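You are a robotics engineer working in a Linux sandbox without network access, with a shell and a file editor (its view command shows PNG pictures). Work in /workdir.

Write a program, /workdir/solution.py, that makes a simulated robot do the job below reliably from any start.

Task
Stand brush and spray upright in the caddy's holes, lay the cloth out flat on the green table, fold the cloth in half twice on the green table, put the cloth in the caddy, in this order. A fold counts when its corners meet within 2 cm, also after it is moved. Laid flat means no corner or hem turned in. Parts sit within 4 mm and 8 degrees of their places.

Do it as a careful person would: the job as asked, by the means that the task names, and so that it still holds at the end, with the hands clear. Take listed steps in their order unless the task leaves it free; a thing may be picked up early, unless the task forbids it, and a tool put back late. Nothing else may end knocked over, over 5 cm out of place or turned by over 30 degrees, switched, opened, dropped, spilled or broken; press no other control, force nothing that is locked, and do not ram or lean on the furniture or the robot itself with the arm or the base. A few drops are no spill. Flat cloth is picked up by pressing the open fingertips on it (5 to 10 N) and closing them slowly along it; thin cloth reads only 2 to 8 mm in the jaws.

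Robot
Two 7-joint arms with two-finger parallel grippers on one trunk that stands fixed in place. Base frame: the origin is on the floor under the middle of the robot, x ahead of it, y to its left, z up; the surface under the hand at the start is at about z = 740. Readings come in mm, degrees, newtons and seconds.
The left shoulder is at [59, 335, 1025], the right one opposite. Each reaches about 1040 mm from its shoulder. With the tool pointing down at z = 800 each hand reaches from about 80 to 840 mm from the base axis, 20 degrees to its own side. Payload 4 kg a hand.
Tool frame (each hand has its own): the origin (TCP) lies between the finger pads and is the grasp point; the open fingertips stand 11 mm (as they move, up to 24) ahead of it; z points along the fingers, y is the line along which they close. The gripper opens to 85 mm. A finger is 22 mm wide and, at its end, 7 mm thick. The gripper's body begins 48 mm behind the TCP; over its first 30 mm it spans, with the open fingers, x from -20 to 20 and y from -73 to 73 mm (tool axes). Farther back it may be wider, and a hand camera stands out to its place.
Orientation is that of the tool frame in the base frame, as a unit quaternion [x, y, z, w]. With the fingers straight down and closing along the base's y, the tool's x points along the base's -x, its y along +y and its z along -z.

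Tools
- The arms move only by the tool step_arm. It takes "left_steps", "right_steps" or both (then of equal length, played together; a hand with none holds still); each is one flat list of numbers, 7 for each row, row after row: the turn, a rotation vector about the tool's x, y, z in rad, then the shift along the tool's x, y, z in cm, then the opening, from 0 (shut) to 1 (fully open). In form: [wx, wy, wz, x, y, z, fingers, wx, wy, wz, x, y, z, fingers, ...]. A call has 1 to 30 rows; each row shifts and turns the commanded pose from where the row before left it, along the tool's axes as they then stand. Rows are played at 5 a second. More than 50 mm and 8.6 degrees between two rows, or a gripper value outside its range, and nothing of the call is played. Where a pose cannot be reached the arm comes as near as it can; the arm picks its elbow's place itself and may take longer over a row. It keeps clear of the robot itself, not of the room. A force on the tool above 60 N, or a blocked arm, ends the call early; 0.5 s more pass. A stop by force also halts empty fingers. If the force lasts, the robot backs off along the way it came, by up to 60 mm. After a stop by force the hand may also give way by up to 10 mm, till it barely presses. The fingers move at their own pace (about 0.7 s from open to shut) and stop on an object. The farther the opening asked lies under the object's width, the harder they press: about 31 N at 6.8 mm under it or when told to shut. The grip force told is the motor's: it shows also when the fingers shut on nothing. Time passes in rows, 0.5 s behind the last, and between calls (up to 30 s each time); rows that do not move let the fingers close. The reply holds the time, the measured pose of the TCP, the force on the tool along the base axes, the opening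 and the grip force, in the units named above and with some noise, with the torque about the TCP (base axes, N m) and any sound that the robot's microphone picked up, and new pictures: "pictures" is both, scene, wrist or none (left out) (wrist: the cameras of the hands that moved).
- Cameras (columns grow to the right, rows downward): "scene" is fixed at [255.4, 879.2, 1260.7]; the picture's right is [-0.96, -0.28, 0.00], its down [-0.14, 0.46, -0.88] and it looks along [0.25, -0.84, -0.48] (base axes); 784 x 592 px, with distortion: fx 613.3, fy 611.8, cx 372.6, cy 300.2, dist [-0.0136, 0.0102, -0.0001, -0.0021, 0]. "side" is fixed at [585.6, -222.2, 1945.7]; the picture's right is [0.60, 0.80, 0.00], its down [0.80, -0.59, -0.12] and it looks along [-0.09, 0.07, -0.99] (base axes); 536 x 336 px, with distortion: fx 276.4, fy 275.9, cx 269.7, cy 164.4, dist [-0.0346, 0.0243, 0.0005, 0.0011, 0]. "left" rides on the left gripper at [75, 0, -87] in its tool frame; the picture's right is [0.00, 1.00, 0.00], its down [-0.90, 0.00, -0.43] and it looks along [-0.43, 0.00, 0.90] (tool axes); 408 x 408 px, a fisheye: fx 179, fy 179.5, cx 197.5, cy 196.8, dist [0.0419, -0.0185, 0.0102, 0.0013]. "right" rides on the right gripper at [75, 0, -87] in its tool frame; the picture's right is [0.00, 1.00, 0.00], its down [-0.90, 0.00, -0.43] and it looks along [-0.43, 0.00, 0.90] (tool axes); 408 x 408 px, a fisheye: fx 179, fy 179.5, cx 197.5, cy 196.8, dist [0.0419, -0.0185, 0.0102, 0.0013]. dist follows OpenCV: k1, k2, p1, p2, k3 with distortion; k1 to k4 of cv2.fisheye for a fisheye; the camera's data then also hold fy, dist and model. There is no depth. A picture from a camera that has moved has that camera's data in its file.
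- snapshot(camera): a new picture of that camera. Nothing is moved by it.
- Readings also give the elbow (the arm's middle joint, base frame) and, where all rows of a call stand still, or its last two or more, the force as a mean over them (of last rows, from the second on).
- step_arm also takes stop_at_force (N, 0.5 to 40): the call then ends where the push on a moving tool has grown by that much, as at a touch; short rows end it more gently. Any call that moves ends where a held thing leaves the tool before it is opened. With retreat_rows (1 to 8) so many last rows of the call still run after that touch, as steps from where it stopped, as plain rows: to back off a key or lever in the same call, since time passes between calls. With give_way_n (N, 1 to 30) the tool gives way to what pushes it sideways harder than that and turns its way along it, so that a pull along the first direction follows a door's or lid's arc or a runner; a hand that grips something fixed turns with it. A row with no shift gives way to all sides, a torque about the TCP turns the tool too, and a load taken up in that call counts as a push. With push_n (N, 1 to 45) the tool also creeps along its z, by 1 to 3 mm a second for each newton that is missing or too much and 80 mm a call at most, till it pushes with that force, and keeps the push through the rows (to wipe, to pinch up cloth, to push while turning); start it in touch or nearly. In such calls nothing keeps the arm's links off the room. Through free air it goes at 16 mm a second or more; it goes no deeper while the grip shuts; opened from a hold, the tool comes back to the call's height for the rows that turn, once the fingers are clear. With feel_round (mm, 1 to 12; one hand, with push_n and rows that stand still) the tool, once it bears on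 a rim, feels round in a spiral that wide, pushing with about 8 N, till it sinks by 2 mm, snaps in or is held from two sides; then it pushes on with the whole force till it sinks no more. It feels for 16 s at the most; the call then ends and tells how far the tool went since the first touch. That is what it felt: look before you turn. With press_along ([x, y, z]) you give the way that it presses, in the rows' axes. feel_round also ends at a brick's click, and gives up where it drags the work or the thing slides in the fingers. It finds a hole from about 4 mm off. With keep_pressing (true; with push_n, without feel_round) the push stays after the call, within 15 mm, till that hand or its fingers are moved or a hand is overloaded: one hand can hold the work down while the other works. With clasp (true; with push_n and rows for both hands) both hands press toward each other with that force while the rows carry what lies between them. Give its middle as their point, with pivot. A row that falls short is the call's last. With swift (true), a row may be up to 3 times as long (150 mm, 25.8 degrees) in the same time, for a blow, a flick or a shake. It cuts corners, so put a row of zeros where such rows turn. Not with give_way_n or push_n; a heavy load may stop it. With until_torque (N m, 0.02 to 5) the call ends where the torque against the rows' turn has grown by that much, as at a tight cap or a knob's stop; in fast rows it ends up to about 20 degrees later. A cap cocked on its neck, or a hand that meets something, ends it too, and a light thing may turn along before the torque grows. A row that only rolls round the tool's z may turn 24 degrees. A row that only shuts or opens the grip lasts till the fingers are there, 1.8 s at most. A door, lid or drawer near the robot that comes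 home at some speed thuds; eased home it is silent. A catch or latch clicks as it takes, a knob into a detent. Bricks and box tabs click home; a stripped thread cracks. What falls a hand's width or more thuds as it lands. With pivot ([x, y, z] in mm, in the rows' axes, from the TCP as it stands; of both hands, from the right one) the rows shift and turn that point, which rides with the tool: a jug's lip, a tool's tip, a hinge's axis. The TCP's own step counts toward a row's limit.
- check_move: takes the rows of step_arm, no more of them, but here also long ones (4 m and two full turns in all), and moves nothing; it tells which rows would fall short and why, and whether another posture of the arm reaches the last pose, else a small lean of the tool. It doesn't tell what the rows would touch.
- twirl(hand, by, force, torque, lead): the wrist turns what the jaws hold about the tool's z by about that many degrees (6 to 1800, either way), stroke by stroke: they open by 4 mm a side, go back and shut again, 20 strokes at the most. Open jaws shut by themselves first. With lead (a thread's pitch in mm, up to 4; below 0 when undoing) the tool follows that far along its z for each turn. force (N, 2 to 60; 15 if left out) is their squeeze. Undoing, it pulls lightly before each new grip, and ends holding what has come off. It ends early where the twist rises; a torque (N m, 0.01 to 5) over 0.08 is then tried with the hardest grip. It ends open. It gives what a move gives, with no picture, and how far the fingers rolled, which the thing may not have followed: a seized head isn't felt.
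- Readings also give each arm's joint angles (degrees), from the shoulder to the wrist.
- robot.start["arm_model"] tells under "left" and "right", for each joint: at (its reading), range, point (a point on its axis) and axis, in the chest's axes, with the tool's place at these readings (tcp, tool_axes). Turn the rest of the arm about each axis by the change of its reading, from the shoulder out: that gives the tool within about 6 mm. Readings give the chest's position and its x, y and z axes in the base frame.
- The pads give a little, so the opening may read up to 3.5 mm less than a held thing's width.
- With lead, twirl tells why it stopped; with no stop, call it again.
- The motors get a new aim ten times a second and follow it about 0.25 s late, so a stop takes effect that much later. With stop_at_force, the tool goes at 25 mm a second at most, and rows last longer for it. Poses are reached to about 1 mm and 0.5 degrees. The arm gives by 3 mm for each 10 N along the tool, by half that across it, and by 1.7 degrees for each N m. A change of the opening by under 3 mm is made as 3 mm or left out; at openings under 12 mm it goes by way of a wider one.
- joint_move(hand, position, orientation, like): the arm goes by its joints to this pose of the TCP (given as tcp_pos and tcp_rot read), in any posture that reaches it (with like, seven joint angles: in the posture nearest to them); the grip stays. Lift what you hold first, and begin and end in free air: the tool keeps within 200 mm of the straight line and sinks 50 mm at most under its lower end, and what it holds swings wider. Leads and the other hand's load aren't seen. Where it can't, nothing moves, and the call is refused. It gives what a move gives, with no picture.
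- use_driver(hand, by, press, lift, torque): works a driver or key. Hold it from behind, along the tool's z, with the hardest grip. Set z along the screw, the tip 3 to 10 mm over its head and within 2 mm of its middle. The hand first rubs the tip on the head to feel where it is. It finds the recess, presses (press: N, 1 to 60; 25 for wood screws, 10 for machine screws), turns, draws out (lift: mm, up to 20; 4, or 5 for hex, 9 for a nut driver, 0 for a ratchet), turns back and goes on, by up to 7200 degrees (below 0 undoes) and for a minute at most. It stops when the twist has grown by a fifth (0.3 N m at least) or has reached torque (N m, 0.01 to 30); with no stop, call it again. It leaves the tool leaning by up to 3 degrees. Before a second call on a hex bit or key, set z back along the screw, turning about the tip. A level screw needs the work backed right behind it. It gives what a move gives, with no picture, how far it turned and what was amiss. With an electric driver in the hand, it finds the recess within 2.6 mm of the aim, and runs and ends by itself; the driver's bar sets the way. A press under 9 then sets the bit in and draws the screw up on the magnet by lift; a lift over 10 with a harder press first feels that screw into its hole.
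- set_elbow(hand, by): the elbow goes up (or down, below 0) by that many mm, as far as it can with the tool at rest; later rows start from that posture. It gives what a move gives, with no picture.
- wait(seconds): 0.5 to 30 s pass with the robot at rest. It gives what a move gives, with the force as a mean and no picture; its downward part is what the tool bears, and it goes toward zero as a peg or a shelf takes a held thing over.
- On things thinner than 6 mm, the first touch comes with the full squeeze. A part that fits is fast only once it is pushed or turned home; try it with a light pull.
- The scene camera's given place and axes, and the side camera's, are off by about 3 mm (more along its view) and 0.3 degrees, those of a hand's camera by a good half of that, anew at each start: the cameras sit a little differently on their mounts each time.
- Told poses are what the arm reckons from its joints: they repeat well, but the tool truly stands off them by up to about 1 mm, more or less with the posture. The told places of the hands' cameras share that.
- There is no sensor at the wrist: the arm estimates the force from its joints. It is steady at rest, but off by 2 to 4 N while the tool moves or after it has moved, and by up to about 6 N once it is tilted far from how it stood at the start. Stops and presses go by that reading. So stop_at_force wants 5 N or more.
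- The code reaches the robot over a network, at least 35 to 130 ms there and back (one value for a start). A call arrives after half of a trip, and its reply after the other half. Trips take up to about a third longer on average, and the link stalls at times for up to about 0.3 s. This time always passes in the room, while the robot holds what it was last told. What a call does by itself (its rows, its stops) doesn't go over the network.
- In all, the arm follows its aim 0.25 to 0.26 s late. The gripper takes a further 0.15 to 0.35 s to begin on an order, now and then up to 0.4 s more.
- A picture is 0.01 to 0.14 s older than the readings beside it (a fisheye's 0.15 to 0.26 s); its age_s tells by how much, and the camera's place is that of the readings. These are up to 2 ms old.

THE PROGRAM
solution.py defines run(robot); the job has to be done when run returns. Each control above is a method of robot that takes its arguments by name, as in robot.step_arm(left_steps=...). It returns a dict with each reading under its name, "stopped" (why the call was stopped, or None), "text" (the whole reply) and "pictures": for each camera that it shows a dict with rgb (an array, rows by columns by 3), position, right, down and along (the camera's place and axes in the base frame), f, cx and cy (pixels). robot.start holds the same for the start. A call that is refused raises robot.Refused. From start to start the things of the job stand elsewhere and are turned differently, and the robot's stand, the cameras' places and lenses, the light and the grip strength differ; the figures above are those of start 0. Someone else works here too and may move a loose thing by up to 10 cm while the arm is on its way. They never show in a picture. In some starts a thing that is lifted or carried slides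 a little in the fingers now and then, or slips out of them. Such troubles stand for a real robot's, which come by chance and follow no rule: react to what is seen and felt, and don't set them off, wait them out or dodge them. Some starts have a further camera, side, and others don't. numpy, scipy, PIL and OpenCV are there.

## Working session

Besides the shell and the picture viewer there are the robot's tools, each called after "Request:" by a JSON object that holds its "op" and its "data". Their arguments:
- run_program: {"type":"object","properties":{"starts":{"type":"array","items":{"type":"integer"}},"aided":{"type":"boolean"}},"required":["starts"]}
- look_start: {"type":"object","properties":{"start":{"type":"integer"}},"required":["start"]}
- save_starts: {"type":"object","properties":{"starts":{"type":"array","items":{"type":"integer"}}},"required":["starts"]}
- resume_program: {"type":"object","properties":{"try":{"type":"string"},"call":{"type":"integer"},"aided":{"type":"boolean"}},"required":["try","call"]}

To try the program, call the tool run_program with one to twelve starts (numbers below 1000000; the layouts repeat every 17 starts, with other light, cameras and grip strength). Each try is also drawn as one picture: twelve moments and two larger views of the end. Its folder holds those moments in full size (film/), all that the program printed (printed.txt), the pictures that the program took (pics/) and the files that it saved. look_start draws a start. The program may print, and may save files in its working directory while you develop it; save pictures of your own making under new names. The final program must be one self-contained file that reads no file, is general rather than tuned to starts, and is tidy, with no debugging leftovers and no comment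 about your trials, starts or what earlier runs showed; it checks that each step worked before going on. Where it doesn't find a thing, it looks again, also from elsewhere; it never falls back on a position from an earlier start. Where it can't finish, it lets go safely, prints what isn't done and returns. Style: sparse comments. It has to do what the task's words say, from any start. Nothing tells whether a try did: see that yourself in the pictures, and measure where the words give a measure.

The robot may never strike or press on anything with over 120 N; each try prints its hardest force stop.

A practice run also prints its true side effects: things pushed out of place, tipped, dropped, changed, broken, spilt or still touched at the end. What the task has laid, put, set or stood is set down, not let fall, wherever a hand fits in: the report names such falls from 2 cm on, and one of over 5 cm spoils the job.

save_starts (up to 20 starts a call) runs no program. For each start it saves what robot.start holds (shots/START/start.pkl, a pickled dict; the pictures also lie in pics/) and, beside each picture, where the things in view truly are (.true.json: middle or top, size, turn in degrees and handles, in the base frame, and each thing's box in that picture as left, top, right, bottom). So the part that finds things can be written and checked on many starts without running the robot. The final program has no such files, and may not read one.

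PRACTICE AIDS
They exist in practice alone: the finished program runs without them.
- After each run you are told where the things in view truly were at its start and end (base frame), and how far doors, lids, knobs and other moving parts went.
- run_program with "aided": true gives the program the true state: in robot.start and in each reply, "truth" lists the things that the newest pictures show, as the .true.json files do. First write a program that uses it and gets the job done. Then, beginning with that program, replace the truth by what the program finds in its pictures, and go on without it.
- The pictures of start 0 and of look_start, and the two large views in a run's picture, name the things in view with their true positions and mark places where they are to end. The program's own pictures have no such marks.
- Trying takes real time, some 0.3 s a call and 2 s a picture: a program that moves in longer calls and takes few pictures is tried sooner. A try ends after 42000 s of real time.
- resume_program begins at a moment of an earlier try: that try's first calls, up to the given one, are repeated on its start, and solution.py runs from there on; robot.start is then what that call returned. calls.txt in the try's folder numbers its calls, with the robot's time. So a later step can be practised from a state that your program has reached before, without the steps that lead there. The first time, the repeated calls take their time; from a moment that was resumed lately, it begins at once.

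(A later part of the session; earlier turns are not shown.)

```bash
cd /workdir/dev; cat cloth.py job.py
```

```text
# ---------------------------------------------------------------- handling the cloth

class Edge:
    """A stretch of the cloth between both hands."""

    def __init__(self, arms, apart=0):
        left, right = (arms.tip(h)[:2] for h in HANDS)
        self.centre, self.span, self.apart = (left + right) / 2, norm(left - right), apart
        self.line = 90 + wrap(heading(left - right) - 90)
        self.yaws = {h: arms.a[h][0] - self.line for h in HANDS}

    def at(self, centre, height, roll=0, line=90, span=None):
        """Leg that holds it level, the left hand toward line, with the wrists rolled ahead and leaning apart."""
        d = toward(line)
        return {h: tip_to(h, P(centre + OUT[h] * d * (span or self.span) / 2, TOP + height), self.yaws[h] + line,
                          lean=perp(d) * roll - OUT[h] * d * self.apart) for h in HANDS}

    def lift(self, goal, height, span=None):
        """Legs that raise it and square it up on the way to a place."""
        return [self.at(self.centre + (goal - self.centre) * t, height * share, line=self.line + (90 - self.line) * t,
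                        span=self.span + ((span or self.span) - self.span) * min(1, 2 * t))
                for t, share in ((0.03, 0.3), (0.15, 0.85), (0.4, 1), (0.7, 1), (1, 1))]


class ClothHands(Bench):
    def shape(self, h, z=1.5):
        return Shape(self.look(h), (self.near - 40, self.far, self.right, self.left + 40), TOP + z)

    def view(self, h, xy, height=420, yaw=180, z=1.5):
        """The cloth from straight above, by one hand's camera; an idle hand goes out of the way."""
        idle = [k for k in HANDS if not self.holds(k)]
        self.move(*self.rise(idle, 110), {k: self.camera_over(k, xy, height, yaw) if k == h else self.park(k) for k in idle}, REST)
        return self.shape(h, z)

    def survey(self, at, z):
        for h in HANDS:
            self.untangle(h)
        for elsewhere in (vec(480, self.mid + 200), self.caddy.centre, vec(660, self.mid)):
            for _ in range(2):
                s = self.view("left" if at[1] > -100 else "right", at, z=z)
                if not s.area or (s.whole and norm(s.centre - at) < 130):
                    break
                at = s.centre
            if s.area:
                self.find_caddy([Sight(self.look("right"))], again=True)
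                return s
            at = elsewhere
        raise Trouble("the cloth is not to be seen")

    def grip_at(self, h, xy, yaw, pitch=0, roll=0, then=None, step=180):
        """Place and angles for a pinch; None where the hand does not get to it."""
        holes = [self.caddy.hole(side) for side in (1, -1)]
        if not self.on_table(xy, 15) or min(norm(xy - p) for p in holes) < 85:
            return None
        yaw = pick_yaw(h, xy, yaw, step, then, INWARD[h], holes)
        ways = (vec(yaw, pitch + p, roll) for p in sorted(range(-15, 16, 5), key=abs))
        return next(((xy, a) for a in ways if in_reach(h, P(xy, TOP), a)), None)

    def approach(self, grips, width, pile=0, seen=None):
        """Bring the open fingertips just over the cloth, unless it has left where it was seen."""
        def at(height, w=None):
            ahead = TIP - 13 * (width / 85) ** 2.6
            return {h: to(P(xy, TOP + height + abs(a[1]) / 5) - ahead * pose_rot(a)[:, 2], a, w) for h, (xy, a) in grips.items()}
        idle = [h for h in HANDS if not self.holds(h)]
        self.move(*self.rise(idle, 90), {**{h: self.park(h) for h in idle}, **at(110, width)}, *([REST] if seen else []))
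        if seen and self.shape(next(iter(grips))).beyond(seen) > 700:
            log("   moved!")  #D
            return False
        self.move(at(pile + 22), {**at(pile + 4), "speed": 100})
        return True

    def shut(self, hands, shift=(0, 0)):
        self.move({h: to(self.p[h] + P(shift, 7) / 2) for h in hands}, {h: to(self.p[h] + P(shift, 3.5), w=0) for h in hands})
        if any(self.last[h + "_grasp_force"] < 8 for h in hands):
            self.move({h: to(self.p[h] + UP * 2) for h in hands}, {"rows": 4})
        log("   pinched", *[self.width(h) for h in hands])  #D
        return all(map(self.holds, hands))

    def pinch(self, grips, width, pile=0, seen=None):
        """Press the open fingertips on the cloth and close them along it."""
        if not self.approach(grips, width, pile, seen):
            return False
        widths = (width, width, *np.linspace(width, 10 + 0.75 * pile, round(width / 8) + 1))
        self.move(*[{h: to(w=w) for h in grips} for w in widths], push_n=7)
        return self.shut(grips)

    def let_go(self, hands, width=26):
        self.move({h: to(w=width) for h in hands}, {"rows": 2}, {h: to(self.p[h] - self.R[h][:, 2] * 55) for h in hands}, speed=120)

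    def put_down(self):
        """Lower whatever the hands hold to the table and let it go."""
        shut = [h for h in HANDS if self.w[h] == 0]
        high = [h for h in shut if self.holds(h) and self.tip(h)[2] > TOP + 30]
        if high:
            self.move(*self.rise(shut, 110), {h: tip_to(h, vec(480, self.mid + OUT[h] * 90, TOP + 20), self.a[h][0]) for h in high})
        if shut:
            self.let_go(shut)

    def draw(self, edge, path, speed, y=0):
        """Take an edge through places (from the table's near edge, height, roll); tells whether it is still held."""
        if all(map(self.holds, HANDS)):
            self.move(*[edge.at(vec(self.near + x, self.mid + y), *pose) for x, *pose in path], speed=speed)
        return all(map(self.holds, HANDS))

    def comb_place(self, h):
        return vec(self.near - 60, self.mid + OUT[h] * 140)

    @staticmethod
    def comb(hang, roll=0):
        """A path that draws a hanging hem over the table's near edge, so that no corner lands pointing ahead."""
        return [(-62, hang + 20, roll), (-60, hang + 2, roll), (-25, hang - 42, roll), (60, hang - 53, roll)]


class Unfolding(ClothHands):
    tried, relaid = (), 0

    def reach_in(self, h, point, aim, back, w=None):
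        """Pose of a nearly level hand, camera below, that stands back from a point."""
        yaw = INWARD[h] + OUT[h] * aim
        a = leaned(yaw, toward(yaw) * 76)
        return to(point - back * pose_rot(a)[:, 2], a, w)

    def sight_tip(self, h, top, height):
        """Find the lowest corner of the hanging cloth from two sides."""
        views = []
        for _ in range(4):
            self.move({h: self.reach_in(h, P(top, height + 50), (-25, 15)[len(views)], 125, 85)}, REST)
            cam = self.look(h)
            tips = hanging_tips(cam, top)
            was, height = height, np.clip(tips[0][2] if tips else height + 90, TOP + 100, top[2] - 170)
            if tips and height < was + 45:
                views.append((cam.p, tips))
            if len(views) == 2:
                return lowest_tip(views, top), height
        return None, height

    def catch_corner(self, h):
        """Let the cloth hang from hand h and take its lowest corner with the other hand."""
        f, here = other(h), self.tip(h)
        top, height = vec(520, self.mid + (25 if h == "left" else -15), TOP + 520), TOP + 170
        legs = [{h: tip_to(h, top, INWARD[h]), f: self.reach_in(f, P(top, height + 50), -25, 125, 85)}, {"rows": 3}]
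        if here[2] < TOP + 300:
            over = here if here[1] < self.mid - 170 else (here + top) / 2
            legs.insert(0, {h: tip_to(h, P(over, TOP + 350), (self.a[h][0] + INWARD[h]) / 2),
                            f: to(vec(480, self.mid + OUT[f] * 270, TOP + 270), (INWARD[f], 0, 0), 85)})
        self.move(*legs)
        for back in (8, -4, -4):
            if not self.holds(h):
                break
            tip, height = self.sight_tip(f, top, height)
            note(self, "hang")  #D
            log("   tip", tip)  #D
            if tip is not None:
                grip = tip + unit(top - tip) * 27
                self.move({f: self.reach_in(f, grip, 5, 80)}, {f: self.reach_in(f, grip, 5, back), "speed": 120}, {f: to(w=0)})
                if self.holds(f):
                    return self.holds(h)
                self.move({f: to(w=85)}, {"rows": 1}, {f: self.reach_in(f, grip, 5, 125)})
        return False

    def stretch(self, edge, centre, height, most):
        """Move the hands apart till the edge is taut, and take that for its span."""
        self.move(edge.at(centre, height, span=most), stop_at_force=5, speed=25)
        edge.span = Edge(self).span - 5
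        log("   taut", edge.span, "of", most)  #D

    def lay_doubled(self, h):
        """From a point in hand h and the corner below it, lay the cloth down doubled, so that a side corner shows."""
        f, edge = other(h), Edge(self)
        edge.yaws = {k: INWARD[k] - 90 for k in HANDS}
        span, middle = norm(self.tip(h) - self.p[f]), (self.tip(h) + self.tip(f)) / 2
        start, end = vec(720, self.mid + 10), vec(max(345, self.near + 60), self.mid + 10)
        legs = []
        for t in (1 / 3, 2 / 3):
            c, d = middle + (P(start, TOP + 290) - middle) * t, rot((1, 0, 0), -OUT[h] * 90 * t) @ UP * (span - 35) / 2
            legs.append({h: tip_to(h, c + d, INWARD[h]), f: tip_to(f, c - d, INWARD[f], lean=toward(INWARD[f]) * 76 * (1 - t))})
        self.move(*legs, edge.at(start, 290, span=span - 25))
        if all(map(self.holds, HANDS)):
            self.stretch(edge, start, 290, span + 15)
            self.move(*[edge.at(start + (end - start) * t, z) for t, z in ((0.2, 256), (0.53, 147), (0.86, 41), (1, 6))], speed=200)
        return self.holds(f) and self.tip(f)[2] < TOP + 20

    def lay_flat(self, way, span=None):
        """Lift the two held corners with the hem taut between them, and lay the cloth out behind them."""
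        edge = Edge(self)
        start = vec(self.near + 60 if way > 0 else 770, self.mid)
        self.move(*edge.lift(start, 315, span or SIDE - 80), {"rows": 2})
        if span:
            edge.span = span
        elif all(map(self.holds, HANDS)):
            self.stretch(edge, start, 315, SIDE - 40)
        if way > 0:
            path = self.comb(278) + [(190, 175), (290, 70), (340, 26)]
        else:
            path = [(x - self.near, z) for x, z in ((765, 285), (680, 258), (550, 160), (430, 65), (375, 26))]
        # The hem hangs below the fingers: a step back lays it down pointing outward.
        if self.draw(edge, path, 200) and self.draw(edge, [(path[-1][0] - 28 * way, 4)], 80) and span:
            spread = ((0, 0), (0, 0), (0, 0), *((w / 2, w) for w in (14, 24, 33, 41, 47, 52, 56)), (36, 56), (45, 56), (54, 56), (62, 56))
            self.move(*[{h: to(self.p[h] + vec(way * x, 0, 0), w=w) for h in HANDS} for x, w in spread], push_n=6)

    def corner_grip(self, s, h, tip, inward, then=None):
        depth = next((d for d in range(28, 58, 2) if s.footing(tip + inward * d, heading(inward), 40) > 0.7), 58)
        return self.grip_at(h, tip + inward * depth, heading(inward), then=then)

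    def side_corner(self, s, h):
        """Tip and inward direction of the corner that lies one hem from the corner in hand h."""
        here = self.tip(h)[:2]
        corners = [q for q in s.corners if q.worth > 0.3 and SIDE - 75 < norm(here - q.tip) < SIDE
                   and max(side @ unit(here - q.tip) for side in q.sides) > 0.9 and q.tip[0] > s.c[:, 0].max() - 25]
        if corners:
            best = max(corners, key=lambda q: q.worth)
            return best.tip, best.inward
        tip = s.c[s.c[:, 0] > s.c[:, 0].max() - 3].mean(0)
        return (tip, vec(-1, 0)) if 190 < norm(here - tip) < SIDE + 5 and tip[0] > here[0] + 100 else None

    def unfold(self, h):
        """With some of the cloth in hand h, work toward two neighbouring corners and lay it out by them."""
        for _ in range(3):
            f = other(h)
            if not self.catch_corner(h):
                return
            if norm(self.tip(h) - self.p[f]) < 290:
                self.move({h: to(w=40)}, {"rows": 2}, {h: self.park(h)})
            elif self.lay_doubled(h):
                self.let_go([h], 30)
                s = self.view(h, vec(self.tip(f)[0] + 150, self.mid + OUT[h] * 20), 330, 180 + OUT[h] * 45)
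                corner = s.area and self.side_corner(s, f)
                grip = corner and self.corner_grip(s, h, *corner, then=(self.comb_place(h), OUT[h] * 50))
                note(self, "tent", s, [grip] if grip else [])  #D
                if grip:
                    return self.pinch({h: grip}, 40) and self.lay_flat(1)
            else:
                return
            h = f

    def hem_grips(self, s):
        """Grips just inside two sound corners with a whole hem between them, the way to lay and the span."""
        found = []
        for p, q in ((p, q) for p in s.corners for q in s.corners if min(p.worth, q.worth) > 0.4):
            d, length = unit(q.tip - p.tip), norm(q.tip - p.tip)
            if not SIDE - 32 < length < SIDE + 12 or p.sides[0] @ d < 0.95 or q.sides[1] @ d > -0.95:
                continue
            way = 1 if d[1] > -0.2 else -1
            line, grips = 90 + wrap(heading(d * way) - 90), {}
            for h, c, along, across in (("right" if way > 0 else "left", p, *p.sides), ("left" if way > 0 else "right", q, *q.sides[::-1])):
                later = self.comb_place(h) if way > 0 else vec(375, self.mid + OUT[h] * 140)
                grips[h] = self.grip_at(h, c.tip + along * 14 + across * 30, line, then=(later, 90 - line))
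            if all(grips.values()):
                worth = p.worth * q.worth + 0.1 * way + 0.05 * abs(d[1]) - max(0, SIDE - 4 - length) / 60
                found.append((worth, grips, way, np.clip(length, SIDE - 8, SIDE) - 28))
        return max(found, key=lambda x: x[0])[1:] if found else None

    def any_grip(self, s):
        """A hand and its grip on the most promising corner of the outline."""
        found = []
        spots = [(q.tip, q.inward, q.worth + 0.1 * q.seen + norm(q.tip - s.centre) / 500) for q in s.corners]
        for tip, inward, worth in spots + [(s.centre + (28, 0), vec(-1, 0), -0.5)]:
            for h in HANDS:
                grip = self.corner_grip(s, h, tip, inward)
                if grip and abs(self.caddy.room(grip[0]) + 2) > 40:
                    again = sum(norm(grip[0] - xy) < 25 for xy in self.tried)
                    found.append((worth - norm(grip[0] - SHOULDER[h]) / 3000 - 0.5 * again, h, grip))
        if not found:
            raise Trouble("the cloth is out of reach")
        return max(found, key=lambda x: x[0])[1:]

    def open_out(self, s):
        hem = self.hem_grips(s) if self.relaid < 4 and s.area > 0.62 * SIDE ** 2 else None
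        self.relaid = self.relaid + 1 if hem else 0
        if hem:
            note(self, "relay%d" % hem[1], s, hem[0].values())  #D
            if self.pinch(hem[0], 40):
                self.lay_flat(*hem[1:])
        else:
            h, grip = self.any_grip(s)
            self.tried += (grip[0],)
            note(self, "first", s, [grip])  #D
            if self.pinch({h: grip}, 40, 10 * (self.caddy.room(grip[0]) < 0)):
                self.unfold(h)


class Folding(ClothHands):
    def halve(self, s):
        """Pinch both ends of the middle line, lift the cloth till it hangs doubled and lay it down so."""
        ends = max(s.middle_lines(), key=lambda ends: ends[0][1] - ends[1][1])
        d = unit(ends[0] - ends[1])
        grips = {h: self.grip_at(h, s.rim(p, -OUT[h] * d) - OUT[h] * d * 13, heading(d), then=(self.comb_place(h), 90 - heading(d)))
                 for h, p in zip(HANDS, ends)}
        note(self, "halve", s, [g for g in grips.values() if g])  #D
        if not all(grips.values()):
            return self.open_out(s)
        if self.pinch(grips, 40, 0, s):
            edge = Edge(self)
            self.move(*edge.lift(vec(self.near + 40, self.mid), 175))
            self.draw(edge, self.comb(142, 18) + [(150, 45, 25), (240, 12, 30)], 140)

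    def quarter(self, s):
        ends = max(s.middle_lines(), key=lambda ends: ends[0][0] - ends[1][0])
        d = unit(ends[0] - ends[1])
        grips = {h: self.grip_at(h, s.rim(p, -OUT[h] * d) - OUT[h] * d * 17, heading(d) + 180, -12 * OUT[h], step=360)
                 for h, p in zip(HANDS, ends)}
        note(self, "quarter", s, [g for g in grips.values() if g])  #D
        if not all(grips.values()):
            return self.open_out(s)
        if self.pinch(grips, (64, 54)[K % 2], 3, s):
            edge = Edge(self, 12)
            self.move(edge.at(edge.centre, 120, line=edge.line), *edge.lift(vec(self.near + 60, self.mid + 20), 170)[1:], speed=180)
            self.draw(edge, self.comb(130, 22) + [(120, 42, 38), (180, 18, 45)], 130, 20)
            self.facing = 0

    def stow(self, s, h="right"):
        """Take the packet by its last fold, let it hang and lay it into the tray from the tray's left wall on."""
        fold, back = max(s.middle_lines(), key=lambda ends: (ends[0] - ends[1]) @ toward(self.facing))
        d, caddy = unit(fold - back), self.caddy
        grip = self.grip_at(h, s.rim(fold, -d) - d * 17, heading(d) + 270, roll=4, step=360)
        note(self, "stow", s, [grip] if grip else [])  #D
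        if not grip:
            return self.open_out(s)
        if not self.approach({h: grip}, 64, 8, s):
            return
        # The finger on the packet stays where it is, or it would drag the layers apart.
        self.move({h: to(), "rows": 3}, push_n=6)
        self.move(*[{h: to(self.p[h] - P(d, 0) * 2.5 * k, w=max(14, 59 - 5 * k))} for k in range(11)], push_n=6)
        if not self.shut([h], -4 * d) or self.width(h) < 3.6:
            return

        def over(left, height, roll=0):
            return {h: tip_to(h, P(caddy.at(0, left), TOP + height), caddy.yaw + 180, lean=toward(caddy.yaw + 90) * roll)}
        self.move({h: to(self.p[h] + P(-15 * d, 70))}, {h: to(self.p[h] + P(-55 * d, 165))}, over(135, 175), speed=150)
        self.robot.snapshot(camera="scene"); note(self, "hung")  #D
        if self.holds(h):
            self.move(over(130, 152), over(92, 141), over(52, 123, 8), over(7, 88, 18), over(-28, 48, 28), over(-47, 20, 35), speed=130)
            self.facing = caddy.yaw - 90


# ---------------------------------------------------------------- the job

class Job(ItemWork, Unfolding, Folding):
    STEPS = ("stand the brush in the caddy", "stand the spray in the caddy", "lay the cloth out flat",
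             "fold the cloth in half", "fold the cloth a second time", "put the cloth in the caddy")
    done = 0
    cap = 420  #D

    def stage(self, s):
        """How many of the cloth's four steps its outline bears out."""
        corners, stray = s.quad()
        sides = np.sort(np.linalg.norm(corners - np.roll(corners, 1, 0), axis=1))
        skew = abs(norm(corners[0] - corners[2]) - norm(corners[1] - corners[3]))
        tc = np.array(self.robot.cloth["own_corners"]) if self.robot.cloth else np.zeros((4, 3))  #D
        gaps = np.sort([norm(tc[i] - tc[j]) for i in range(4) for j in range(i)]).round()  #D
        log("   stage? area %.3f stray %.1f skew %.1f whole %s" % (s.area / SIDE ** 2, stray, skew, s.whole), sides, "gaps", gaps, "open", self.robot.cloth and self.robot.cloth["lies_open"])  #D
        if not s.whole:
            return 0
        if sides[0] > SIDE - 15 and s.area > 0.955 * SIDE ** 2 and stray < 8 and skew < 15:
            return 1
        if sides[0] > 142 and sides[1] < 167 and SIDE - 18 < sides[2] and sides[3] < SIDE + 12 and stray < 10:
            return 2
        if sides[0] > 135 and sides[3] < 171 and stray < 20:
            return 4 if all(self.caddy.room(p) < 0 for p in corners) else 3
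        return 0

    def stand_items(self):
        self.raise_elbows()
        self.find_fixtures()
        self.places = {item: self.locate(item) for item in (BRUSH, SPRAY)}
        sights = self.sights
        for item in self.places:
            self.sights = sights
            self.stand_in_hole(item)
            self.done += 1

    def do_cloth(self, stage=0):
        at = vec(480, self.mid + 120 * (not stage))
        for _ in range(30):
            s = self.survey(at, (1.5, 3, 6, 10)[stage])
            seen = self.stage(s)
            stage = seen if seen <= stage + 1 else 0
            self.done = 2 + stage
            if stage == 4 or self.robot.t > self.cap:  #D
                note(self, "end%d" % stage, s)  #D
                if stage < 4: raise Trouble("cap")  #D
            if stage == 4:
                return
            (self.open_out, self.halve, self.quarter, self.stow)[stage](s)
            self.put_down()
            at = (vec(self.near + 270, self.mid), vec(self.near + 180, self.mid), vec(self.near + 130, self.mid + 20), self.caddy.centre)[stage]
        raise Trouble("the cloth would not take its shape")

    def check_items(self):
        """Look at the caddy once more, and stand anew what has left its hole."""
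        for item in (BRUSH, SPRAY):
            sights = [Sight(self.look("right"))]
            if not (self.find_caddy(sights) and self.in_hole(item, sights)):
                self.sights = []
                self.stand_in_hole(item)

    def clear_hands(self):
        self.put_down()
        self.move(*self.rise(HANDS, 200), {h: self.park(h) for h in HANDS})


def run(robot):
    robot = Spy(robot)  #D
    job = Job(robot)
    try:
        job.stand_items()
        job.do_cloth()
        job.check_items()
        job.clear_hands()
    except Trouble as e:
        log("TROUBLE", e)
    log("end real", _time.time() - _T0, "t", robot.t, "done", job.done)  #D
```

```bash
cd /workdir/dev; cat xb.py x8.py offline.py mock7.py; cat ../b3.py ../crop.py; ls ../runs | head -100; nproc; free -g
```

```text
class X(Job):
    def setup(self, tb):
        self.near, self.far, self.right, self.left = tb[0] - 345, tb[0] + 345, tb[1] - 440, tb[1] + 440
        self.caddy = Caddy(tb[0] - 190, tb[1] - 290, 0)
        self.mid = max(0, self.caddy.centre[1] + 107.5 + 215)
        self.tiles = []

    def tc(self):
        return np.array(self.robot.cloth["own_corners"], float)

    def by_place(self):
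        """near-right, far-right, far-left, near-left"""
        c = self.tc()
        m = c.mean(0)
        return c[np.argsort([heading(p - m) for p in c])]

    def close_up(self, tag, hands=HANDS, scene=None):
        for h in hands:
            cam = self.look(h)
            u, v = cam.project(self.tip(h)).astype(int)
            im = cv2.resize(cv2.getRectSubPix(cam.rgb, (150, 120), (float(u), float(v - 15))), None, fx=1.6, fy=1.6, interpolation=cv2.INTER_CUBIC)
            cv2.putText(im, tag + " " + h[0], (2, 12), 0, 0.45, (255, 255, 0), 1)
            self.tiles.append(im)
        if scene is not None:
            cam = self.look("scene")
            u, v = cam.project(scene)
            im = cv2.resize(cv2.getRectSubPix(cam.rgb, (300, 240), (float(u), float(v))), (240, 192), interpolation=cv2.INTER_AREA)
            cv2.putText(im, tag, (2, 12), 0, 0.45, (255, 255, 0), 1)
            self.tiles.append(im)
        c = self.tc()
        log("--", tag, "t", self.robot.t, "open", self.robot.cloth["lies_open"], "top", self.robot.cloth["top_z"], c.astype(int).tolist(),
            *[f"{h[0]}: w{self.width(h)} rel{min((p - self.tip(h) for p in c), key=norm)}" for h in hands])
        self.save()

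    def plan(self, tag, xy, z=1.5, h="left"):
        s = self.view(h, vec(*xy), z=z)
        c = self.tc()
        im = s.image.astype(np.uint8).copy()
        for p in c:
            cv2.drawMarker(im, tuple(int(x) for x in (p[:2] - s.origin)[::-1]), (255, 0, 0), cv2.MARKER_CROSS, 5)
        im = cv2.getRectSubPix(im, (480, 384), tuple(float(x) for x in (s.centre - s.origin)[::-1]))[::-1, ::-1].copy()
        cv2.putText(im, tag, (2, 12), 0, 0.45, (255, 255, 0), 1)
        self.plans = getattr(self, "plans", []) + [im]
        log("-- PLAN", tag, "t", self.robot.t, "open", self.robot.cloth["lies_open"], "top", self.robot.cloth["top_z"], c.astype(int).tolist())
        self.stage(s)
        self.save()
        return s

    def save(self):
        for name, tiles, n in (("close", self.tiles, 6), ("plans", getattr(self, "plans", []), 3)):
            if tiles:
                t = tiles + [np.zeros_like(tiles[0])] * (-len(tiles) % min(n, len(tiles)))
                cv2.imwrite(name + ".png", np.vstack([np.hstack(t[k:k + n]) for k in range(0, len(t), n)])[..., ::-1])

    def pinch2(self, grips, push=7, last=8, lift=3.5, approach=70, pile=0):
        """grips: hand -> (xy, angles, width)"""
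        def at(height):
            return {h: to(P(xy, TOP + height) - (TIP - 13 * (w / 85) ** 2.6) * pose_rot(a)[:, 2], a, w) for h, (xy, a, w) in grips.items()}
        idle = [h for h in HANDS if not self.holds(h)]
        self.move(*self.rise(idle, approach - 10), {**{h: self.park(h) for h in idle}, **at(approach)}, at(20 + pile), {**at(4 + pile), "speed": 100})
        n = round(max(g[2] for g in grips.values()) / 8) + 1
        self.move(*[{h: to(w=g[2] + (last - g[2]) * t) for h, g in grips.items()} for t in (0, 0, *np.linspace(0, 1, n))], push_n=push)

    def shut(self, hands, lift=3.5):
        self.move({h: to(self.p[h] + UP * lift) for h in hands}, {h: to(w=0) for h in hands})

    def hem(self, ends, inward, depth, width, inset=14, yaws=None, pitch=None):
        d = unit(ends["left"] - ends["right"])
        yaws = yaws or {h: INWARD[h] + heading(d) - 90 for h in HANDS}
        return {h: (ends[h] - OUT[h] * d * inset + inward * depth, vec(yaws[h], (pitch or {}).get(h, 0), 0), width) for h in HANDS}

    def pair(self, pts, height, yaws, lean=0):
        d = unit(pts["left"] - pts["right"])
        return {h: tip_to(h, P(pts[h], TOP + height), yaws[h], lean=-OUT[h] * d * lean) for h in HANDS}

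    def release(self, w=34):
        self.move({h: to(w=w) for h in HANDS}, {"rows": 2}, {h: to(self.p[h] + UP * 30) for h in HANDS}, REST, speed=100)

    def fold_over(self, grips, goals, path, lean=0, speed=130):
        yaws = {h: grips[h][1][0] for h in HANDS}
        self.move(*[self.pair({h: grips[h][0] + (goals[h] - grips[h][0]) * t for h in HANDS}, z, yaws, lean) for t, z in path], speed=speed)

    def abreast2(self, x, span, height, yaws, apart=0, roll=0, y=None, line=90):
        d = toward(line)
        c = vec(x, self.mid if y is None else y)
        return {h: tip_to(h, P(c + OUT[h] * d * span / 2, TOP + height), yaws[h], lean=-OUT[h] * d * apart + perp(d) * roll) for h in HANDS}

    def withdraw(self, hands, w=26):
        self.move({h: to(w=w) for h in hands}, {"rows": 2}, {h: to(self.p[h] - self.R[h][:, 2] * 50) for h in hands}, REST, speed=100)

    def quad4(self, s):
        q = s.quad()[0]
        return q[np.argsort([heading(p - s.centre) for p in q])]


def run(robot):
    robot = Spy(robot)
    j = X(robot)
    j.setup((585, -40))
    j.look("left")
    nr, fr, fl, nl = j.by_place()[:, :2]
    g = j.hem({"left": fl, "right": fr}, vec(-1, 0), 30, 40, inset=14)
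    j.pinch({h: g[h][:2] for h in HANDS}, 40)
    edge = Edge(j)
    j.move(*edge.lift(vec(600, j.mid), 110)[:2])
    j.draw(edge, [(330, 100), (385, 26)], 200)
    j.draw(edge, [(385 - 34, 4)], 80)
    j.let_go(HANDS)
    s = j.plan("laid", (450, 0))

    def stand(h, xy, yaw, z, w=3, a=None):
        return tip_to(h, P(xy, TOP + z), yaw, w)

    # left edge: anchor near (left hand), slide far (right hand)
    nr, fr, fl, nl = j.quad4(s)
    d = unit(fl - nl)
    a, b = nl + d * 60 - perp(d) * 22, nl - perp(d) * 22
    yaws = {h: pick_yaw(h, a, heading(d) + 90, now=j.a[h][0]) for h in HANDS}
    start, end = b + d * (norm(fl - nl) - 70), b + d * 335
    pose = lambda z: {"left": stand("left", a, yaws["left"], z), "right": stand("right", start, yaws["right"], z)}
    j.move(pose(100), pose(22), {**pose(4), "speed": 100})
    j.move({"left": to(), "rows": 3}, push_n=14, keep_pressing=True)
    j.move({"right": to(), "rows": 2}, {"right": to(j.p["right"] + P(end - start, 0) / 2)}, push_n=5, speed=80)
    j.close_up("half", ["right"], P(start, TOP))
    j.move({"right": to(j.p["right"] + P(end - start, 0) / 2)}, push_n=5, speed=80)
    j.close_up("slid", ["right"], P(start, TOP))
    s = j.plan("slid", (450, 0))

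    # right edge: both on the hems, moving apart
    nr, fr, fl, nl = j.quad4(s)
    d = unit(fr - nr)
    pts = {"right": s.rim(nr + perp(d) * 22, d) + d * 8, "left": s.rim(fr + perp(d) * 22, -d) - d * 6}
    slack = SIDE - 14 - norm(pts["left"] - pts["right"])
    yaws = {h: pick_yaw(h, pts[h], heading(d) + 90, now=j.a[h][0]) for h in HANDS}
    pose = lambda z: {h: stand(h, pts[h], yaws[h], z) for h in HANDS}
    j.move(pose(100), pose(22), {**pose(4), "speed": 100})
    j.move({"left": to(), "right": to(), "rows": 3}, {h: to(j.p[h] + P(d, 0) * OUT[h] * (slack / 2 + 5)) for h in HANDS}, {"rows": 1}, push_n=6, speed=50)
    log("slack", slack)
    j.close_up("apart", HANDS)
    s = j.plan("apart", (450, 0))
import json,glob,sys,os,pickle
for f in ('base','motion','geom','shape','see'): exec(open(f'/workdir/dev/{f}.py').read())
np.set_printoptions(precision=1, suppress=True, linewidth=200)
def loadcam(png):
    d=json.load(open(png[:-4]+'.json')); d['rgb']=cv2.imread(png)[...,::-1]; return Cam(d)
def truth(s):
    T={}
    for f in glob.glob(f'/workdir/shots/{s}/pics/*.true.json'):
        for t in json.load(open(f))['things']:
            if 'centre' in t or t['name']!='caddy': T[t['name']]=t
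    return T
def pic_of(d,call):
    snaps=[int(l.split()[0]) for l in open(d+'/calls.txt') if l.strip().endswith('snapshot')]
    pics=[p for p in sorted(glob.glob(d+'/pics/*.png'),key=lambda p:int(os.path.basename(p).split('_')[0])) if not os.path.basename(p).startswith('000')]
    return pics[snaps.index(call)]
import sys,os
os.makedirs('/tmp/mk_start0',exist_ok=True); os.chdir('/tmp/mk_start0')
if os.path.exists('log.txt'): os.remove('log.txt')
exec(open('/workdir/solution.py').read())
sys.path.insert(0,'/workdir/dev'); import mock, json, glob
k=int(sys.argv[1]); variant=sys.argv[2]; K=int(sys.argv[3]) if len(sys.argv)>3 else 0
TT={t['name']:t for f in glob.glob(f'/workdir/shots/{k}/pics/*.true.json') for t in json.load(open(f))['things']}
tb=TT['green table']['top']
BLUE=(55,120,200)
def sq(c,a,b,turn=0):
    d=toward(turn); return [P(vec(*c)+d*i*a/2+perp(d)*j*b/2,741.5) for i,j in ((1,1),(-1,1),(-1,-1),(1,-1))]
class Script:
    n=0
    def held(s,m,h): return 4.0
    def polys(s,m,cam):
        hi=[h for h in HANDS if m.w[h]==0 and m.p[h][2]>1200]
        if hi:
            t=m.p[hi[0]]+24*m.R[hi[0]][:,2]; return [([t,t+vec(60,0,-250),t+vec(0,0,-400),t+vec(-60,0,-250)],BLUE)]
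        if any(m.w[h]==0 for h in HANDS) and s.n==1:
            x=max(345,job.near+60); return [([vec(x,job.mid+200,741),vec(x+210,job.mid+10,741),vec(x,job.mid-180,741)],BLUE)]
        mid=job.mid; N=job.near
        seq=[None,sq((430,200 if variant!='r' else -60),150,120,20),
             {'a':sq((N+210,mid),290,315,8),'r':[vec(N+370,mid+155,741),vec(N+70,mid+130,741),vec(N+90,mid-120,741),vec(N+365,mid-160,741)],'s':sq((N+210,mid),315,290,5),'n':[vec(N+370,mid+135,741),vec(N+70,mid+157,741),vec(N+70,mid-157,741),vec(N+355,mid-130,741)]}[variant],
             sq((N+250 if variant!='n' else 520,mid),314,314,2),sq((N+170,mid),155,315),sq((N+110,mid+20),156,156),sq(job.caddy.centre,155,155)]
        return [(seq[s.n],BLUE)]
sc=Script(); rb=Spy(mock.Mock(k,Cam,sc)); rb.cloth=None; rb.learn=lambda r:None
def jm(hand,position,orientation,like):
    log('JOINT MOVE',hand,np.round(rb._r.arm[hand].q)); a=rb._r.arm[hand]; a.q=np.array(like,float); rb._r.R[hand]=Rot.from_quat(orientation).as_matrix(); a.go(rb._r.p[hand],rb._r.R[hand]); return rb._r.reply()
rb._r.joint_move=jm
job=Job(rb); job.stowed=False
job.near,job.far,job.right,job.left=tb[0]-345,tb[0]+345,tb[1]-440,tb[1]+440
job.caddy=Caddy(tb[0]-190,tb[1]-290,0); job.mid=max(0,job.caddy.centre[1]+107.5+215)
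job.find_caddy=lambda s,again=False:True
job.move({"left": job.camera_over("left", vec(500, 200), 470, 270),"right": job.camera_over("right", vec(530, -320), 470, 90)})
sv=job.survey
def survey(at,z):
    sc.n+=1; return sv(at,z)
job.survey=survey
job.do_cloth()
print('table',tb,'t',rb.t)
for l in open('log.txt'):
    if 'MOCK' in l: print('   ',l.split('|')[0][:14],l[l.index('MOCK'):].strip())
    elif l.startswith('==') or 'JOINT' in l or 'moved' in l: print(l.split()[2] if l.startswith('==') else l.strip(),end=' ')
print()
import sys,re,glob
for f in sorted(glob.glob(f'/workdir/runs/{sys.argv[1]}_start*/log.txt'),key=lambda f:int(f.split('start')[1].split('/')[0])):
    k=f.split('start')[1].split('/')[0]
    if len(sys.argv)>2 and k not in sys.argv[2:]: continue
    out=[]; on=False
    for l in open(f):
        l=l.strip()
        if l.startswith('stage?'):
            on=True
            m=re.match(r'stage\? area (\S+) stray (\S+) skew (\S+) whole (\S+) \[(.*)\] gaps \[(.*)\] open (\S+)',l)
            a=float(m.group(1)); g=[round(float(x)) for x in m.group(6).split()]
            out.append('\n  A%.2f'%a+('' if a<0.2 or (0.6<a<0.85) else ' st%.0f sk%.0f %s'%(float(m.group(2)),float(m.group(3)),[round(float(x)) for x in m.group(5).split()]))+(' gaps%s'%(g if g[-1]<90 else g[:2]) if g[1]<45 else '')+('' if m.group(4)=='True' else ' NOTWHOLE'))
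        elif not on: continue
        elif l.startswith('=='):
            p=l.split(); out.append(f"{p[1]}{p[2]}" + (f"@{p[3][5:]}" if p[2] not in('hang','hung') else ''))
        elif l.startswith('#'):
            m=re.search(r'j\[[^\]]*\] ([a-zA-Z].*)$',l)
            if "'like'" in l: out.append('JM')
            if m:
                t=m.group(1)
                out.append('!'+l.split()[0]+('force' if 'changed by as much' in t else 'LOST' if 'left the tool' in t else ' '+re.sub(r'approached as far as the arm can|hand out of reach|\(1 is at[^)]*\)','',t)[:80]))
        elif l.startswith('area'): pass
        elif l.startswith('tip'): out.append('' if '[' in l else 'NOTIP')
        elif l.startswith('pinched'): out.append('w'+'/'.join('%.1f'%float(x) for x in l.split()[1:]))
        else: out.append(l.replace('span ','')[:90])
    print('##',k,' '.join(x for x in out if x))
import sys, cv2, numpy as np
# usage: crop.py out cols size files...   crops plan views around the cloth
out, cols, S = sys.argv[1], int(sys.argv[2]), int(sys.argv[3])
ims=[]
for f in sys.argv[4:]:
    im=cv2.imread(f); g=im[...,::-1].astype(np.float32); s=g.sum(-1)+30
    b=(np.minimum((g[...,2]-g[...,1])/s,(g[...,2]-g[...,0])/s-0.04)>0.05).astype(np.uint8)
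    n,l,st,c=cv2.connectedComponentsWithStats(b)
    if n>1:
        k=1+np.argmax(st[1:,4]); x,y=st[k,0]+st[k,2]//2, st[k,1]+st[k,3]//2
    else: x,y=im.shape[1]//2,im.shape[0]//2
    im=cv2.copyMakeBorder(im,250,250,250,250,0)[y+15:y+485,x+15:x+485]
    im=cv2.resize(im,(S,S),interpolation=cv2.INTER_AREA)
    cv2.putText(im,f.split('start')[-1][:-4],(3,12),0,0.42,(0,0,255),1); ims.append(im)
while len(ims)%cols: ims.append(np.zeros_like(ims[0]))
cv2.imwrite(out,np.vstack([np.hstack(ims[i:i+cols]) for i in range(0,len(ims),cols)]))
print(len(ims))
002_start0
003_start0
003_start1
003_start2
003_start6
004_start10
004_start13
004_start14
004_start16
004_start19
004_start2
004_start21
004_start4
004_start5
004_start6
004_start7
004_start8
005_start10
005_start13
005_start14
005_start16
005_start19
005_start2
005_start21
005_start4
005_start5
005_start6
005_start7
005_start8
006_start21
007_start10
007_start13
007_start14
007_start16
007_start19
007_start2
007_start21
007_start4
007_start5
007_start6
007_start7
007_start8
008_start16
009_start16
010_start16
011_start16
012_start16
013_start0
013_start1
013_start10
013_start11
013_start2
013_start3
013_start4
013_start5
013_start6
013_start7
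013_start8
013_start9
014_start0
014_start10
014_start12
014_start13
014_start14
014_start2
014_start3
014_start4
014_start5
014_start6
014_start7
014_start9
015_start9
016_start24
016_start25
016_start26
016_start27
016_start28
016_start29
016_start30
016_start31
016_start32
016_start33
016_start34
016_start35
017_start24
018_start24
019_start24
020_start24
021_start24
022_start24
023_start24
024_start24
025_start24
026_start24
027_start24
028_start36
028_start37
028_start38
028_start39
028_start40
2
               total        used        free      shared  buff/cache   available
Mem:               3           0           3           0           0           3
Swap:              0           0           0
```

```bash
cd /workdir; python3 b3.py 028 | cut -c1-260 | head -150
```

```text
## 36 
  A0.18 03first@36 w4.4 04hang 05hang taut 353.27 of 357.71 06tent@62 w2.7 taut 270.04 of 275.00 
  A0.93 st8 sk9 [277, 303, 305, 320] 07relay1@74 w2.4/3.7 
  A0.98 st13 sk13 [282, 312, 314, 315] 08relay-1@86 w2.4/2.4 
  A0.85 st9 sk2 [253, 263, 314, 318] 09relay-1@97 w4.4/3.7 
  A0.84 10relay-1@108 w4.1/4.1 
  A0.83 11first@119 w2.0 12hang taut 340.11 of 346.88 13tent@135 14hang taut 347.89 of 353.45 15tent@147 w2.7 !#153force taut 258.96 of 275.00 
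  A0.45 st112 sk86 [66, 122, 319, 363] 16first@159 w2.7 17hang taut 371.62 of 376.12 18tent@176 w3.1 !#182force taut 247.02 of 275.00 
  A0.47 st10 sk107 [9, 303, 306, 401] 19end0@188 TROUBLE cap end real 3990.51 t 436.50 done 2
## 37 
  A0.21 st41 sk59 [64, 72, 228, 232] 03first@36 w4.1 04hang 05hang taut 343.17 of 348.81 06tent@66 07hang taut 328.64 of 334.29 08tent@78 w1.1 taut 269.80 of 275.00 
  A0.78 09relay-1@90 w9.7/2.7 
  A0.79 10relay-1@102 w10.0/9.7 
  A0.69 11relay1@113 w2.7/2.7 
  A0.84 12relay1@125 w2.7/3.5 
  A0.84 13first@136 w2.4 14hang taut 372.60 of 378.43 15tent@152 w0.0 
  A0.44 st100 sk45 [38, 122, 334, 365] 16first@161 w3.5 17hang taut 314.92 of 319.79 18tent@177 w2.4 !#182LOST 
  A0.23 st43 sk7 [55, 92, 224, 261] NOTWHOLE 19end0@189 TROUBLE cap end real 4215.27 t 436.20 done 2
## 38 
  A0.18 03first@41 w4.1 04hang 05hang !#60force taut 312.01 of 338.43 06tent@64 w2.3 !#70force taut 254.30 of 275.00 
  A0.78 07first@76 w2.3 08hang taut 356.74 of 362.49 09tent@92 w3.5 !#98force taut 242.03 of 275.00 
  A0.84 10relay1@104 w3.2/2.9 
  A0.92 st13 sk19 [293, 298, 302, 316] 11relay1@116 w2.9/2.9 
  A0.94 st7 sk12 [292, 299, 308, 308] 12relay-1@128 w2.3/2.9 
  A0.92 st6 sk5 [273, 303, 307, 309] 13relay1@139 w2.9/2.9 
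  A0.82 14first@151 w2.9 15hang taut 364.38 of 369.70 16tent@167 w2.3 taut 268.74 of 275.00 
  A0.84 17end0@179 TROUBLE cap end real 3983.26 t 432.70 done 2
## 39 
  A0.21 st24 sk25 [63, 113, 192, 201] 03first@40 w3.2 04hang taut 321.30 of 327.06 05tent@56 w2.3 !#62force taut 262.75 of 275.00 
  A0.92 st11 sk22 [286, 298, 307, 308] 06first@68 w0.0 
  A0.94 st6 sk19 [300, 304, 307, 311] 07relay1@76 w2.3/2.9 
  A0.91 st10 sk5 [269, 307, 308, 312] 08relay1@87 w2.9/3.5 
  A0.79 09first@98 w4.3 10hang taut 327.58 of 332.84 11tent@115 w2.3 !#121force taut 208.77 of 275.00 
  A0.34 st101 sk2 [0, 58, 339, 340] NOTWHOLE 12first@128 w2.9 13hang taut 347.24 of 352.56 14tent@144 w3.2 !#150force taut 259.35 of 275.00 
  A0.39 st43 sk106 [48, 215, 301, 344] 15first@156 w3.5 16hang taut 340.13 of 345.89 17tent@172 w3.2 !#178force taut 252.27 of 275.00 
  A0.41 st36 sk101 [47, 218, 303, 362] 18first@184 w3.2 19hang taut 365.64 of 369.72 20tent@201 w2.9 taut 267.34 of 275.00 
  A0.46 st11 sk109 [30, 300, 307, 391] 21end0@213 TROUBLE cap end real 4624.86 t 483.80 done 2
## 40 
  A0.16 03first@38 w4.1 04hang 05hang taut 347.61 of 352.64 06tent@62 07hang taut 342.91 of 347.21 08tent@74 
  A0.31 st41 sk10 [169, 176, 183, 405] 09first@78 w3.5 10hang taut 326.31 of 330.69 11tent@94 w2.4 !#100force taut 238.37 of 275.00 
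  A0.89 st15 sk30 [288, 302, 306, 307] 12relay1@106 w8.1/2.7 
  A0.89 st12 sk32 [269, 302, 309, 317] 13relay-1@118 w2.4/2.4 
  A0.95 st7 sk4 [284, 308, 310, 315] 14relay1@129 w2.4/2.7 
  A0.94 st7 sk1 [292, 295, 312, 312] 15relay-1@140 w2.4/8.9 
  A0.95 st4 sk1 [294, 297, 314, 317] 16first@151 w2.4 17hang taut 383.63 of 388.06 18tent@167 w2.4 taut 265.07 of 275.00 
  A0.86 st14 sk27 [262, 290, 309, 311] 19first@179 w2.7 20hang taut 360.84 of 366.26 21tent@195 w2.4 !#201force taut 225.58 of 275.00 
  A0.85 st34 sk26 [262, 287, 310, 312] 22end0@207 TROUBLE cap end real 4271.86 t 464.60 done 2
## 41 
  A0.17 03first@39 w3.2 04hang taut 337.34 of 344.05 05tent@55 w1.6 taut 269.15 of 275.00 
  A0.70 06first@67 w2.4 07hang taut 377.91 of 384.34 08tent@83 w2.4 !#89force taut 245.67 of 275.00 
  A0.84 09relay1@95 w3.2/2.4 
  A0.92 st20 sk24 [287, 294, 305, 308] 10relay1@106 w2.4/3.6 
  A0.89 st20 sk4 [227, 306, 308, 312] 11relay1@117 w6.0/2.4 
  A0.92 st21 sk15 [286, 289, 305, 309] 12relay1@128 w9.2/2.8 
  A0.85 st20 sk0 [225, 292, 305, 309] 13first@139 w2.8 14hang taut 370.04 of 376.82 15tent@156 w2.4 taut 267.18 of 275.00 
  A0.87 st24 sk31 [259, 288, 302, 312] 16first@168 w2.8 17hang taut 371.35 of 375.56 18tent@184 w2.0 !#190force taut 249.24 of 275.00 
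  A0.84 19end0@196 TROUBLE cap end real 4571.93 t 486.80 done 2
## 42 
  A0.22 st42 sk47 [85, 132, 187, 249] 03first@38 w4.4 04hang taut 324.96 of 334.25 05tent@55 06hang taut 350.24 of 354.60 07tent@67 w2.4 taut 268.34 of 275.00 
  A0.89 st24 sk51 [256, 301, 309, 312] 08relay1@79 w2.4/2.7 
  A0.91 st6 sk0 [265, 304, 309, 313] 09relay1@91 w2.7/2.4 
  A0.93 st12 sk16 [282, 297, 307, 314] 10relay-1@102 w2.7/2.7 
  A0.97 st7 sk9 [294, 310, 311, 312] 11relay1@113 w5.4/3.1 
  A0.95 st7 sk4 [295, 299, 304, 312] 12first@124 w2.4 13hang taut 392.48 of 397.14 14tent@140 w2.7 taut 269.84 of 275.00 
  A0.79 15relay-1@152 w2.4/8.5 
  A0.91 st21 sk24 [266, 303, 320, 323] 16relay1@163 w2.4/2.7 
  A0.94 st11 sk5 [284, 303, 313, 318] 17end0@174 TROUBLE cap end real 3878.74 t 442.40 done 2
## 43 
  A0.22 st34 sk86 [93, 109, 174, 205] 03first@36 w4.3 04hang 05hang taut 324.61 of 329.10 06tent@60 w4.0 !#66force taut 217.34 of 275.00 
  A0.69 07relay-1@72 w2.3/2.3 
  A0.92 st15 sk7 [280, 307, 310, 313] 08relay1@83 w2.6/2.3 
  A0.85 st14 sk17 [263, 283, 317, 318] 09relay-1@94 w2.3/2.6 
  A0.93 st22 sk13 [294, 300, 308, 320] 10relay1@105 w2.6/2.3 
  A0.97 st13 sk2 [300, 301, 308, 308] 11first@117 w2.3 12hang taut 372.91 of 379.91 13tent@134 w2.6 !#140force taut 267.20 of 275.00 
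  A0.86 st8 sk4 [269, 282, 296, 316] 14relay-1@146 w5.0/2.3 
  A0.94 st16 sk12 [296, 296, 305, 311] 15relay1@157 w3.3/2.3 
  A0.93 st9 sk0 [283, 290, 305, 309] 16first@168 w2.0 17hang taut 401.65 of 406.17 18tent@184 w2.3 taut 269.71 of 275.00 
  A0.75 19end0@196 TROUBLE cap end real 4305.73 t 478.30 done 2
## 44 
## 45 
  A0.19 04first@50 w6.0 05hang taut 340.96 of 348.05 06tent@68 w1.2 !#74force taut 252.96 of 275.00 
  A0.24 st34 sk6 [48, 146, 227, 233] NOTWHOLE 07first@81 w5.2 08hang taut 356.01 of 360.24 09tent@97 w2.0 !#103force taut 240.30 of 275.00 
  A0.54 st53 sk148 [199, 256, 261, 299] 10first@109 w2.4 11hang taut 373.17 of 377.45 12tent@125 w2.8 taut 270.75 of 275.00 
  A0.90 st18 sk1 [267, 303, 304, 313] 13relay1@137 w2.4/3.2 
  A0.95 st10 sk11 [293, 296, 307, 311] 14relay-1@148 w2.8/2.8 
  A0.95 st9 sk9 [287, 304, 312, 313] 15first@159 w2.8 16hang taut 372.51 of 379.10 17tent@175 w2.4 taut 270.28 of 275.00 
  A0.81 18relay-1@187 w2.8/2.8 
  A0.82 19end0@199 TROUBLE cap end real 3844.70 t 443.60 done 2
## 51 
  A0.22 st42 sk73 [49, 118, 193, 226] 03first@36 w4.4 04hang 05hang taut 342.39 of 347.59 06tent@60 w2.4 !#66force taut 240.93 of 275.00 
  A0.70 07first@72 w2.8 08hang taut 366.38 of 371.02 09tent@89 w2.4 !#96force taut 261.07 of 275.00 
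  A0.84 10first@102 w2.4 11hang taut 368.37 of 373.87 12tent@118 w2.8 taut 267.18 of 275.00 
  A0.83 13relay-1@131 w2.4/2.4 
  A0.90 st10 sk22 [282, 302, 304, 314] 14relay1@142 w2.8/2.8 
  A0.89 st9 sk12 [276, 282, 311, 314] 15relay-1@154 w2.4/2.8 
  A0.86 st19 sk24 [261, 301, 301, 317] 16relay1@166 w2.8/2.4 
  A0.89 st12 sk3 [265, 301, 307, 313] 17end0@178 TROUBLE cap end real 4133.46 t 451.00 done 2
## 52 
  A0.15 03first@36 w3.6 04hang taut 303.71 of 308.18 05tent@53 w2.1 !#59force taut 254.80 of 275.00 
  A0.81 06relay-1@65 w2.9/2.9 
  A0.83 07relay1@77 w8.8/7.3 
  A0.82 08relay-1@88 w2.9/2.3 
  A0.83 09relay1@99 w2.9/7.5 
  A0.94 st9 sk8 [297, 307, 309, 314] 10first@110 w3.1 11hang taut 375.11 of 381.43 12tent@126 w1.6 taut 269.89 of 275.00 
  A0.46 st67 sk122 [24, 222, 318, 418] 13first@138 w2.3 14hang 15hang 16hang 
  A0.19 17first@174 w6.0 18hang 19hang taut 310.17 of 314.32 20tent@199 w2.3 !#205force taut 242.95 of 275.00 
  A0.69 21end0@211 TROUBLE cap end real 4806.23 t 497.30 done 2
```

```bash
cd /workdir; ls runs/028_start*/ | grep -c png; python3 crop.py /tmp/a.png 6 300 $(ls runs/028_start*/*relay*.png | head -36)
```

```text
199
36
```

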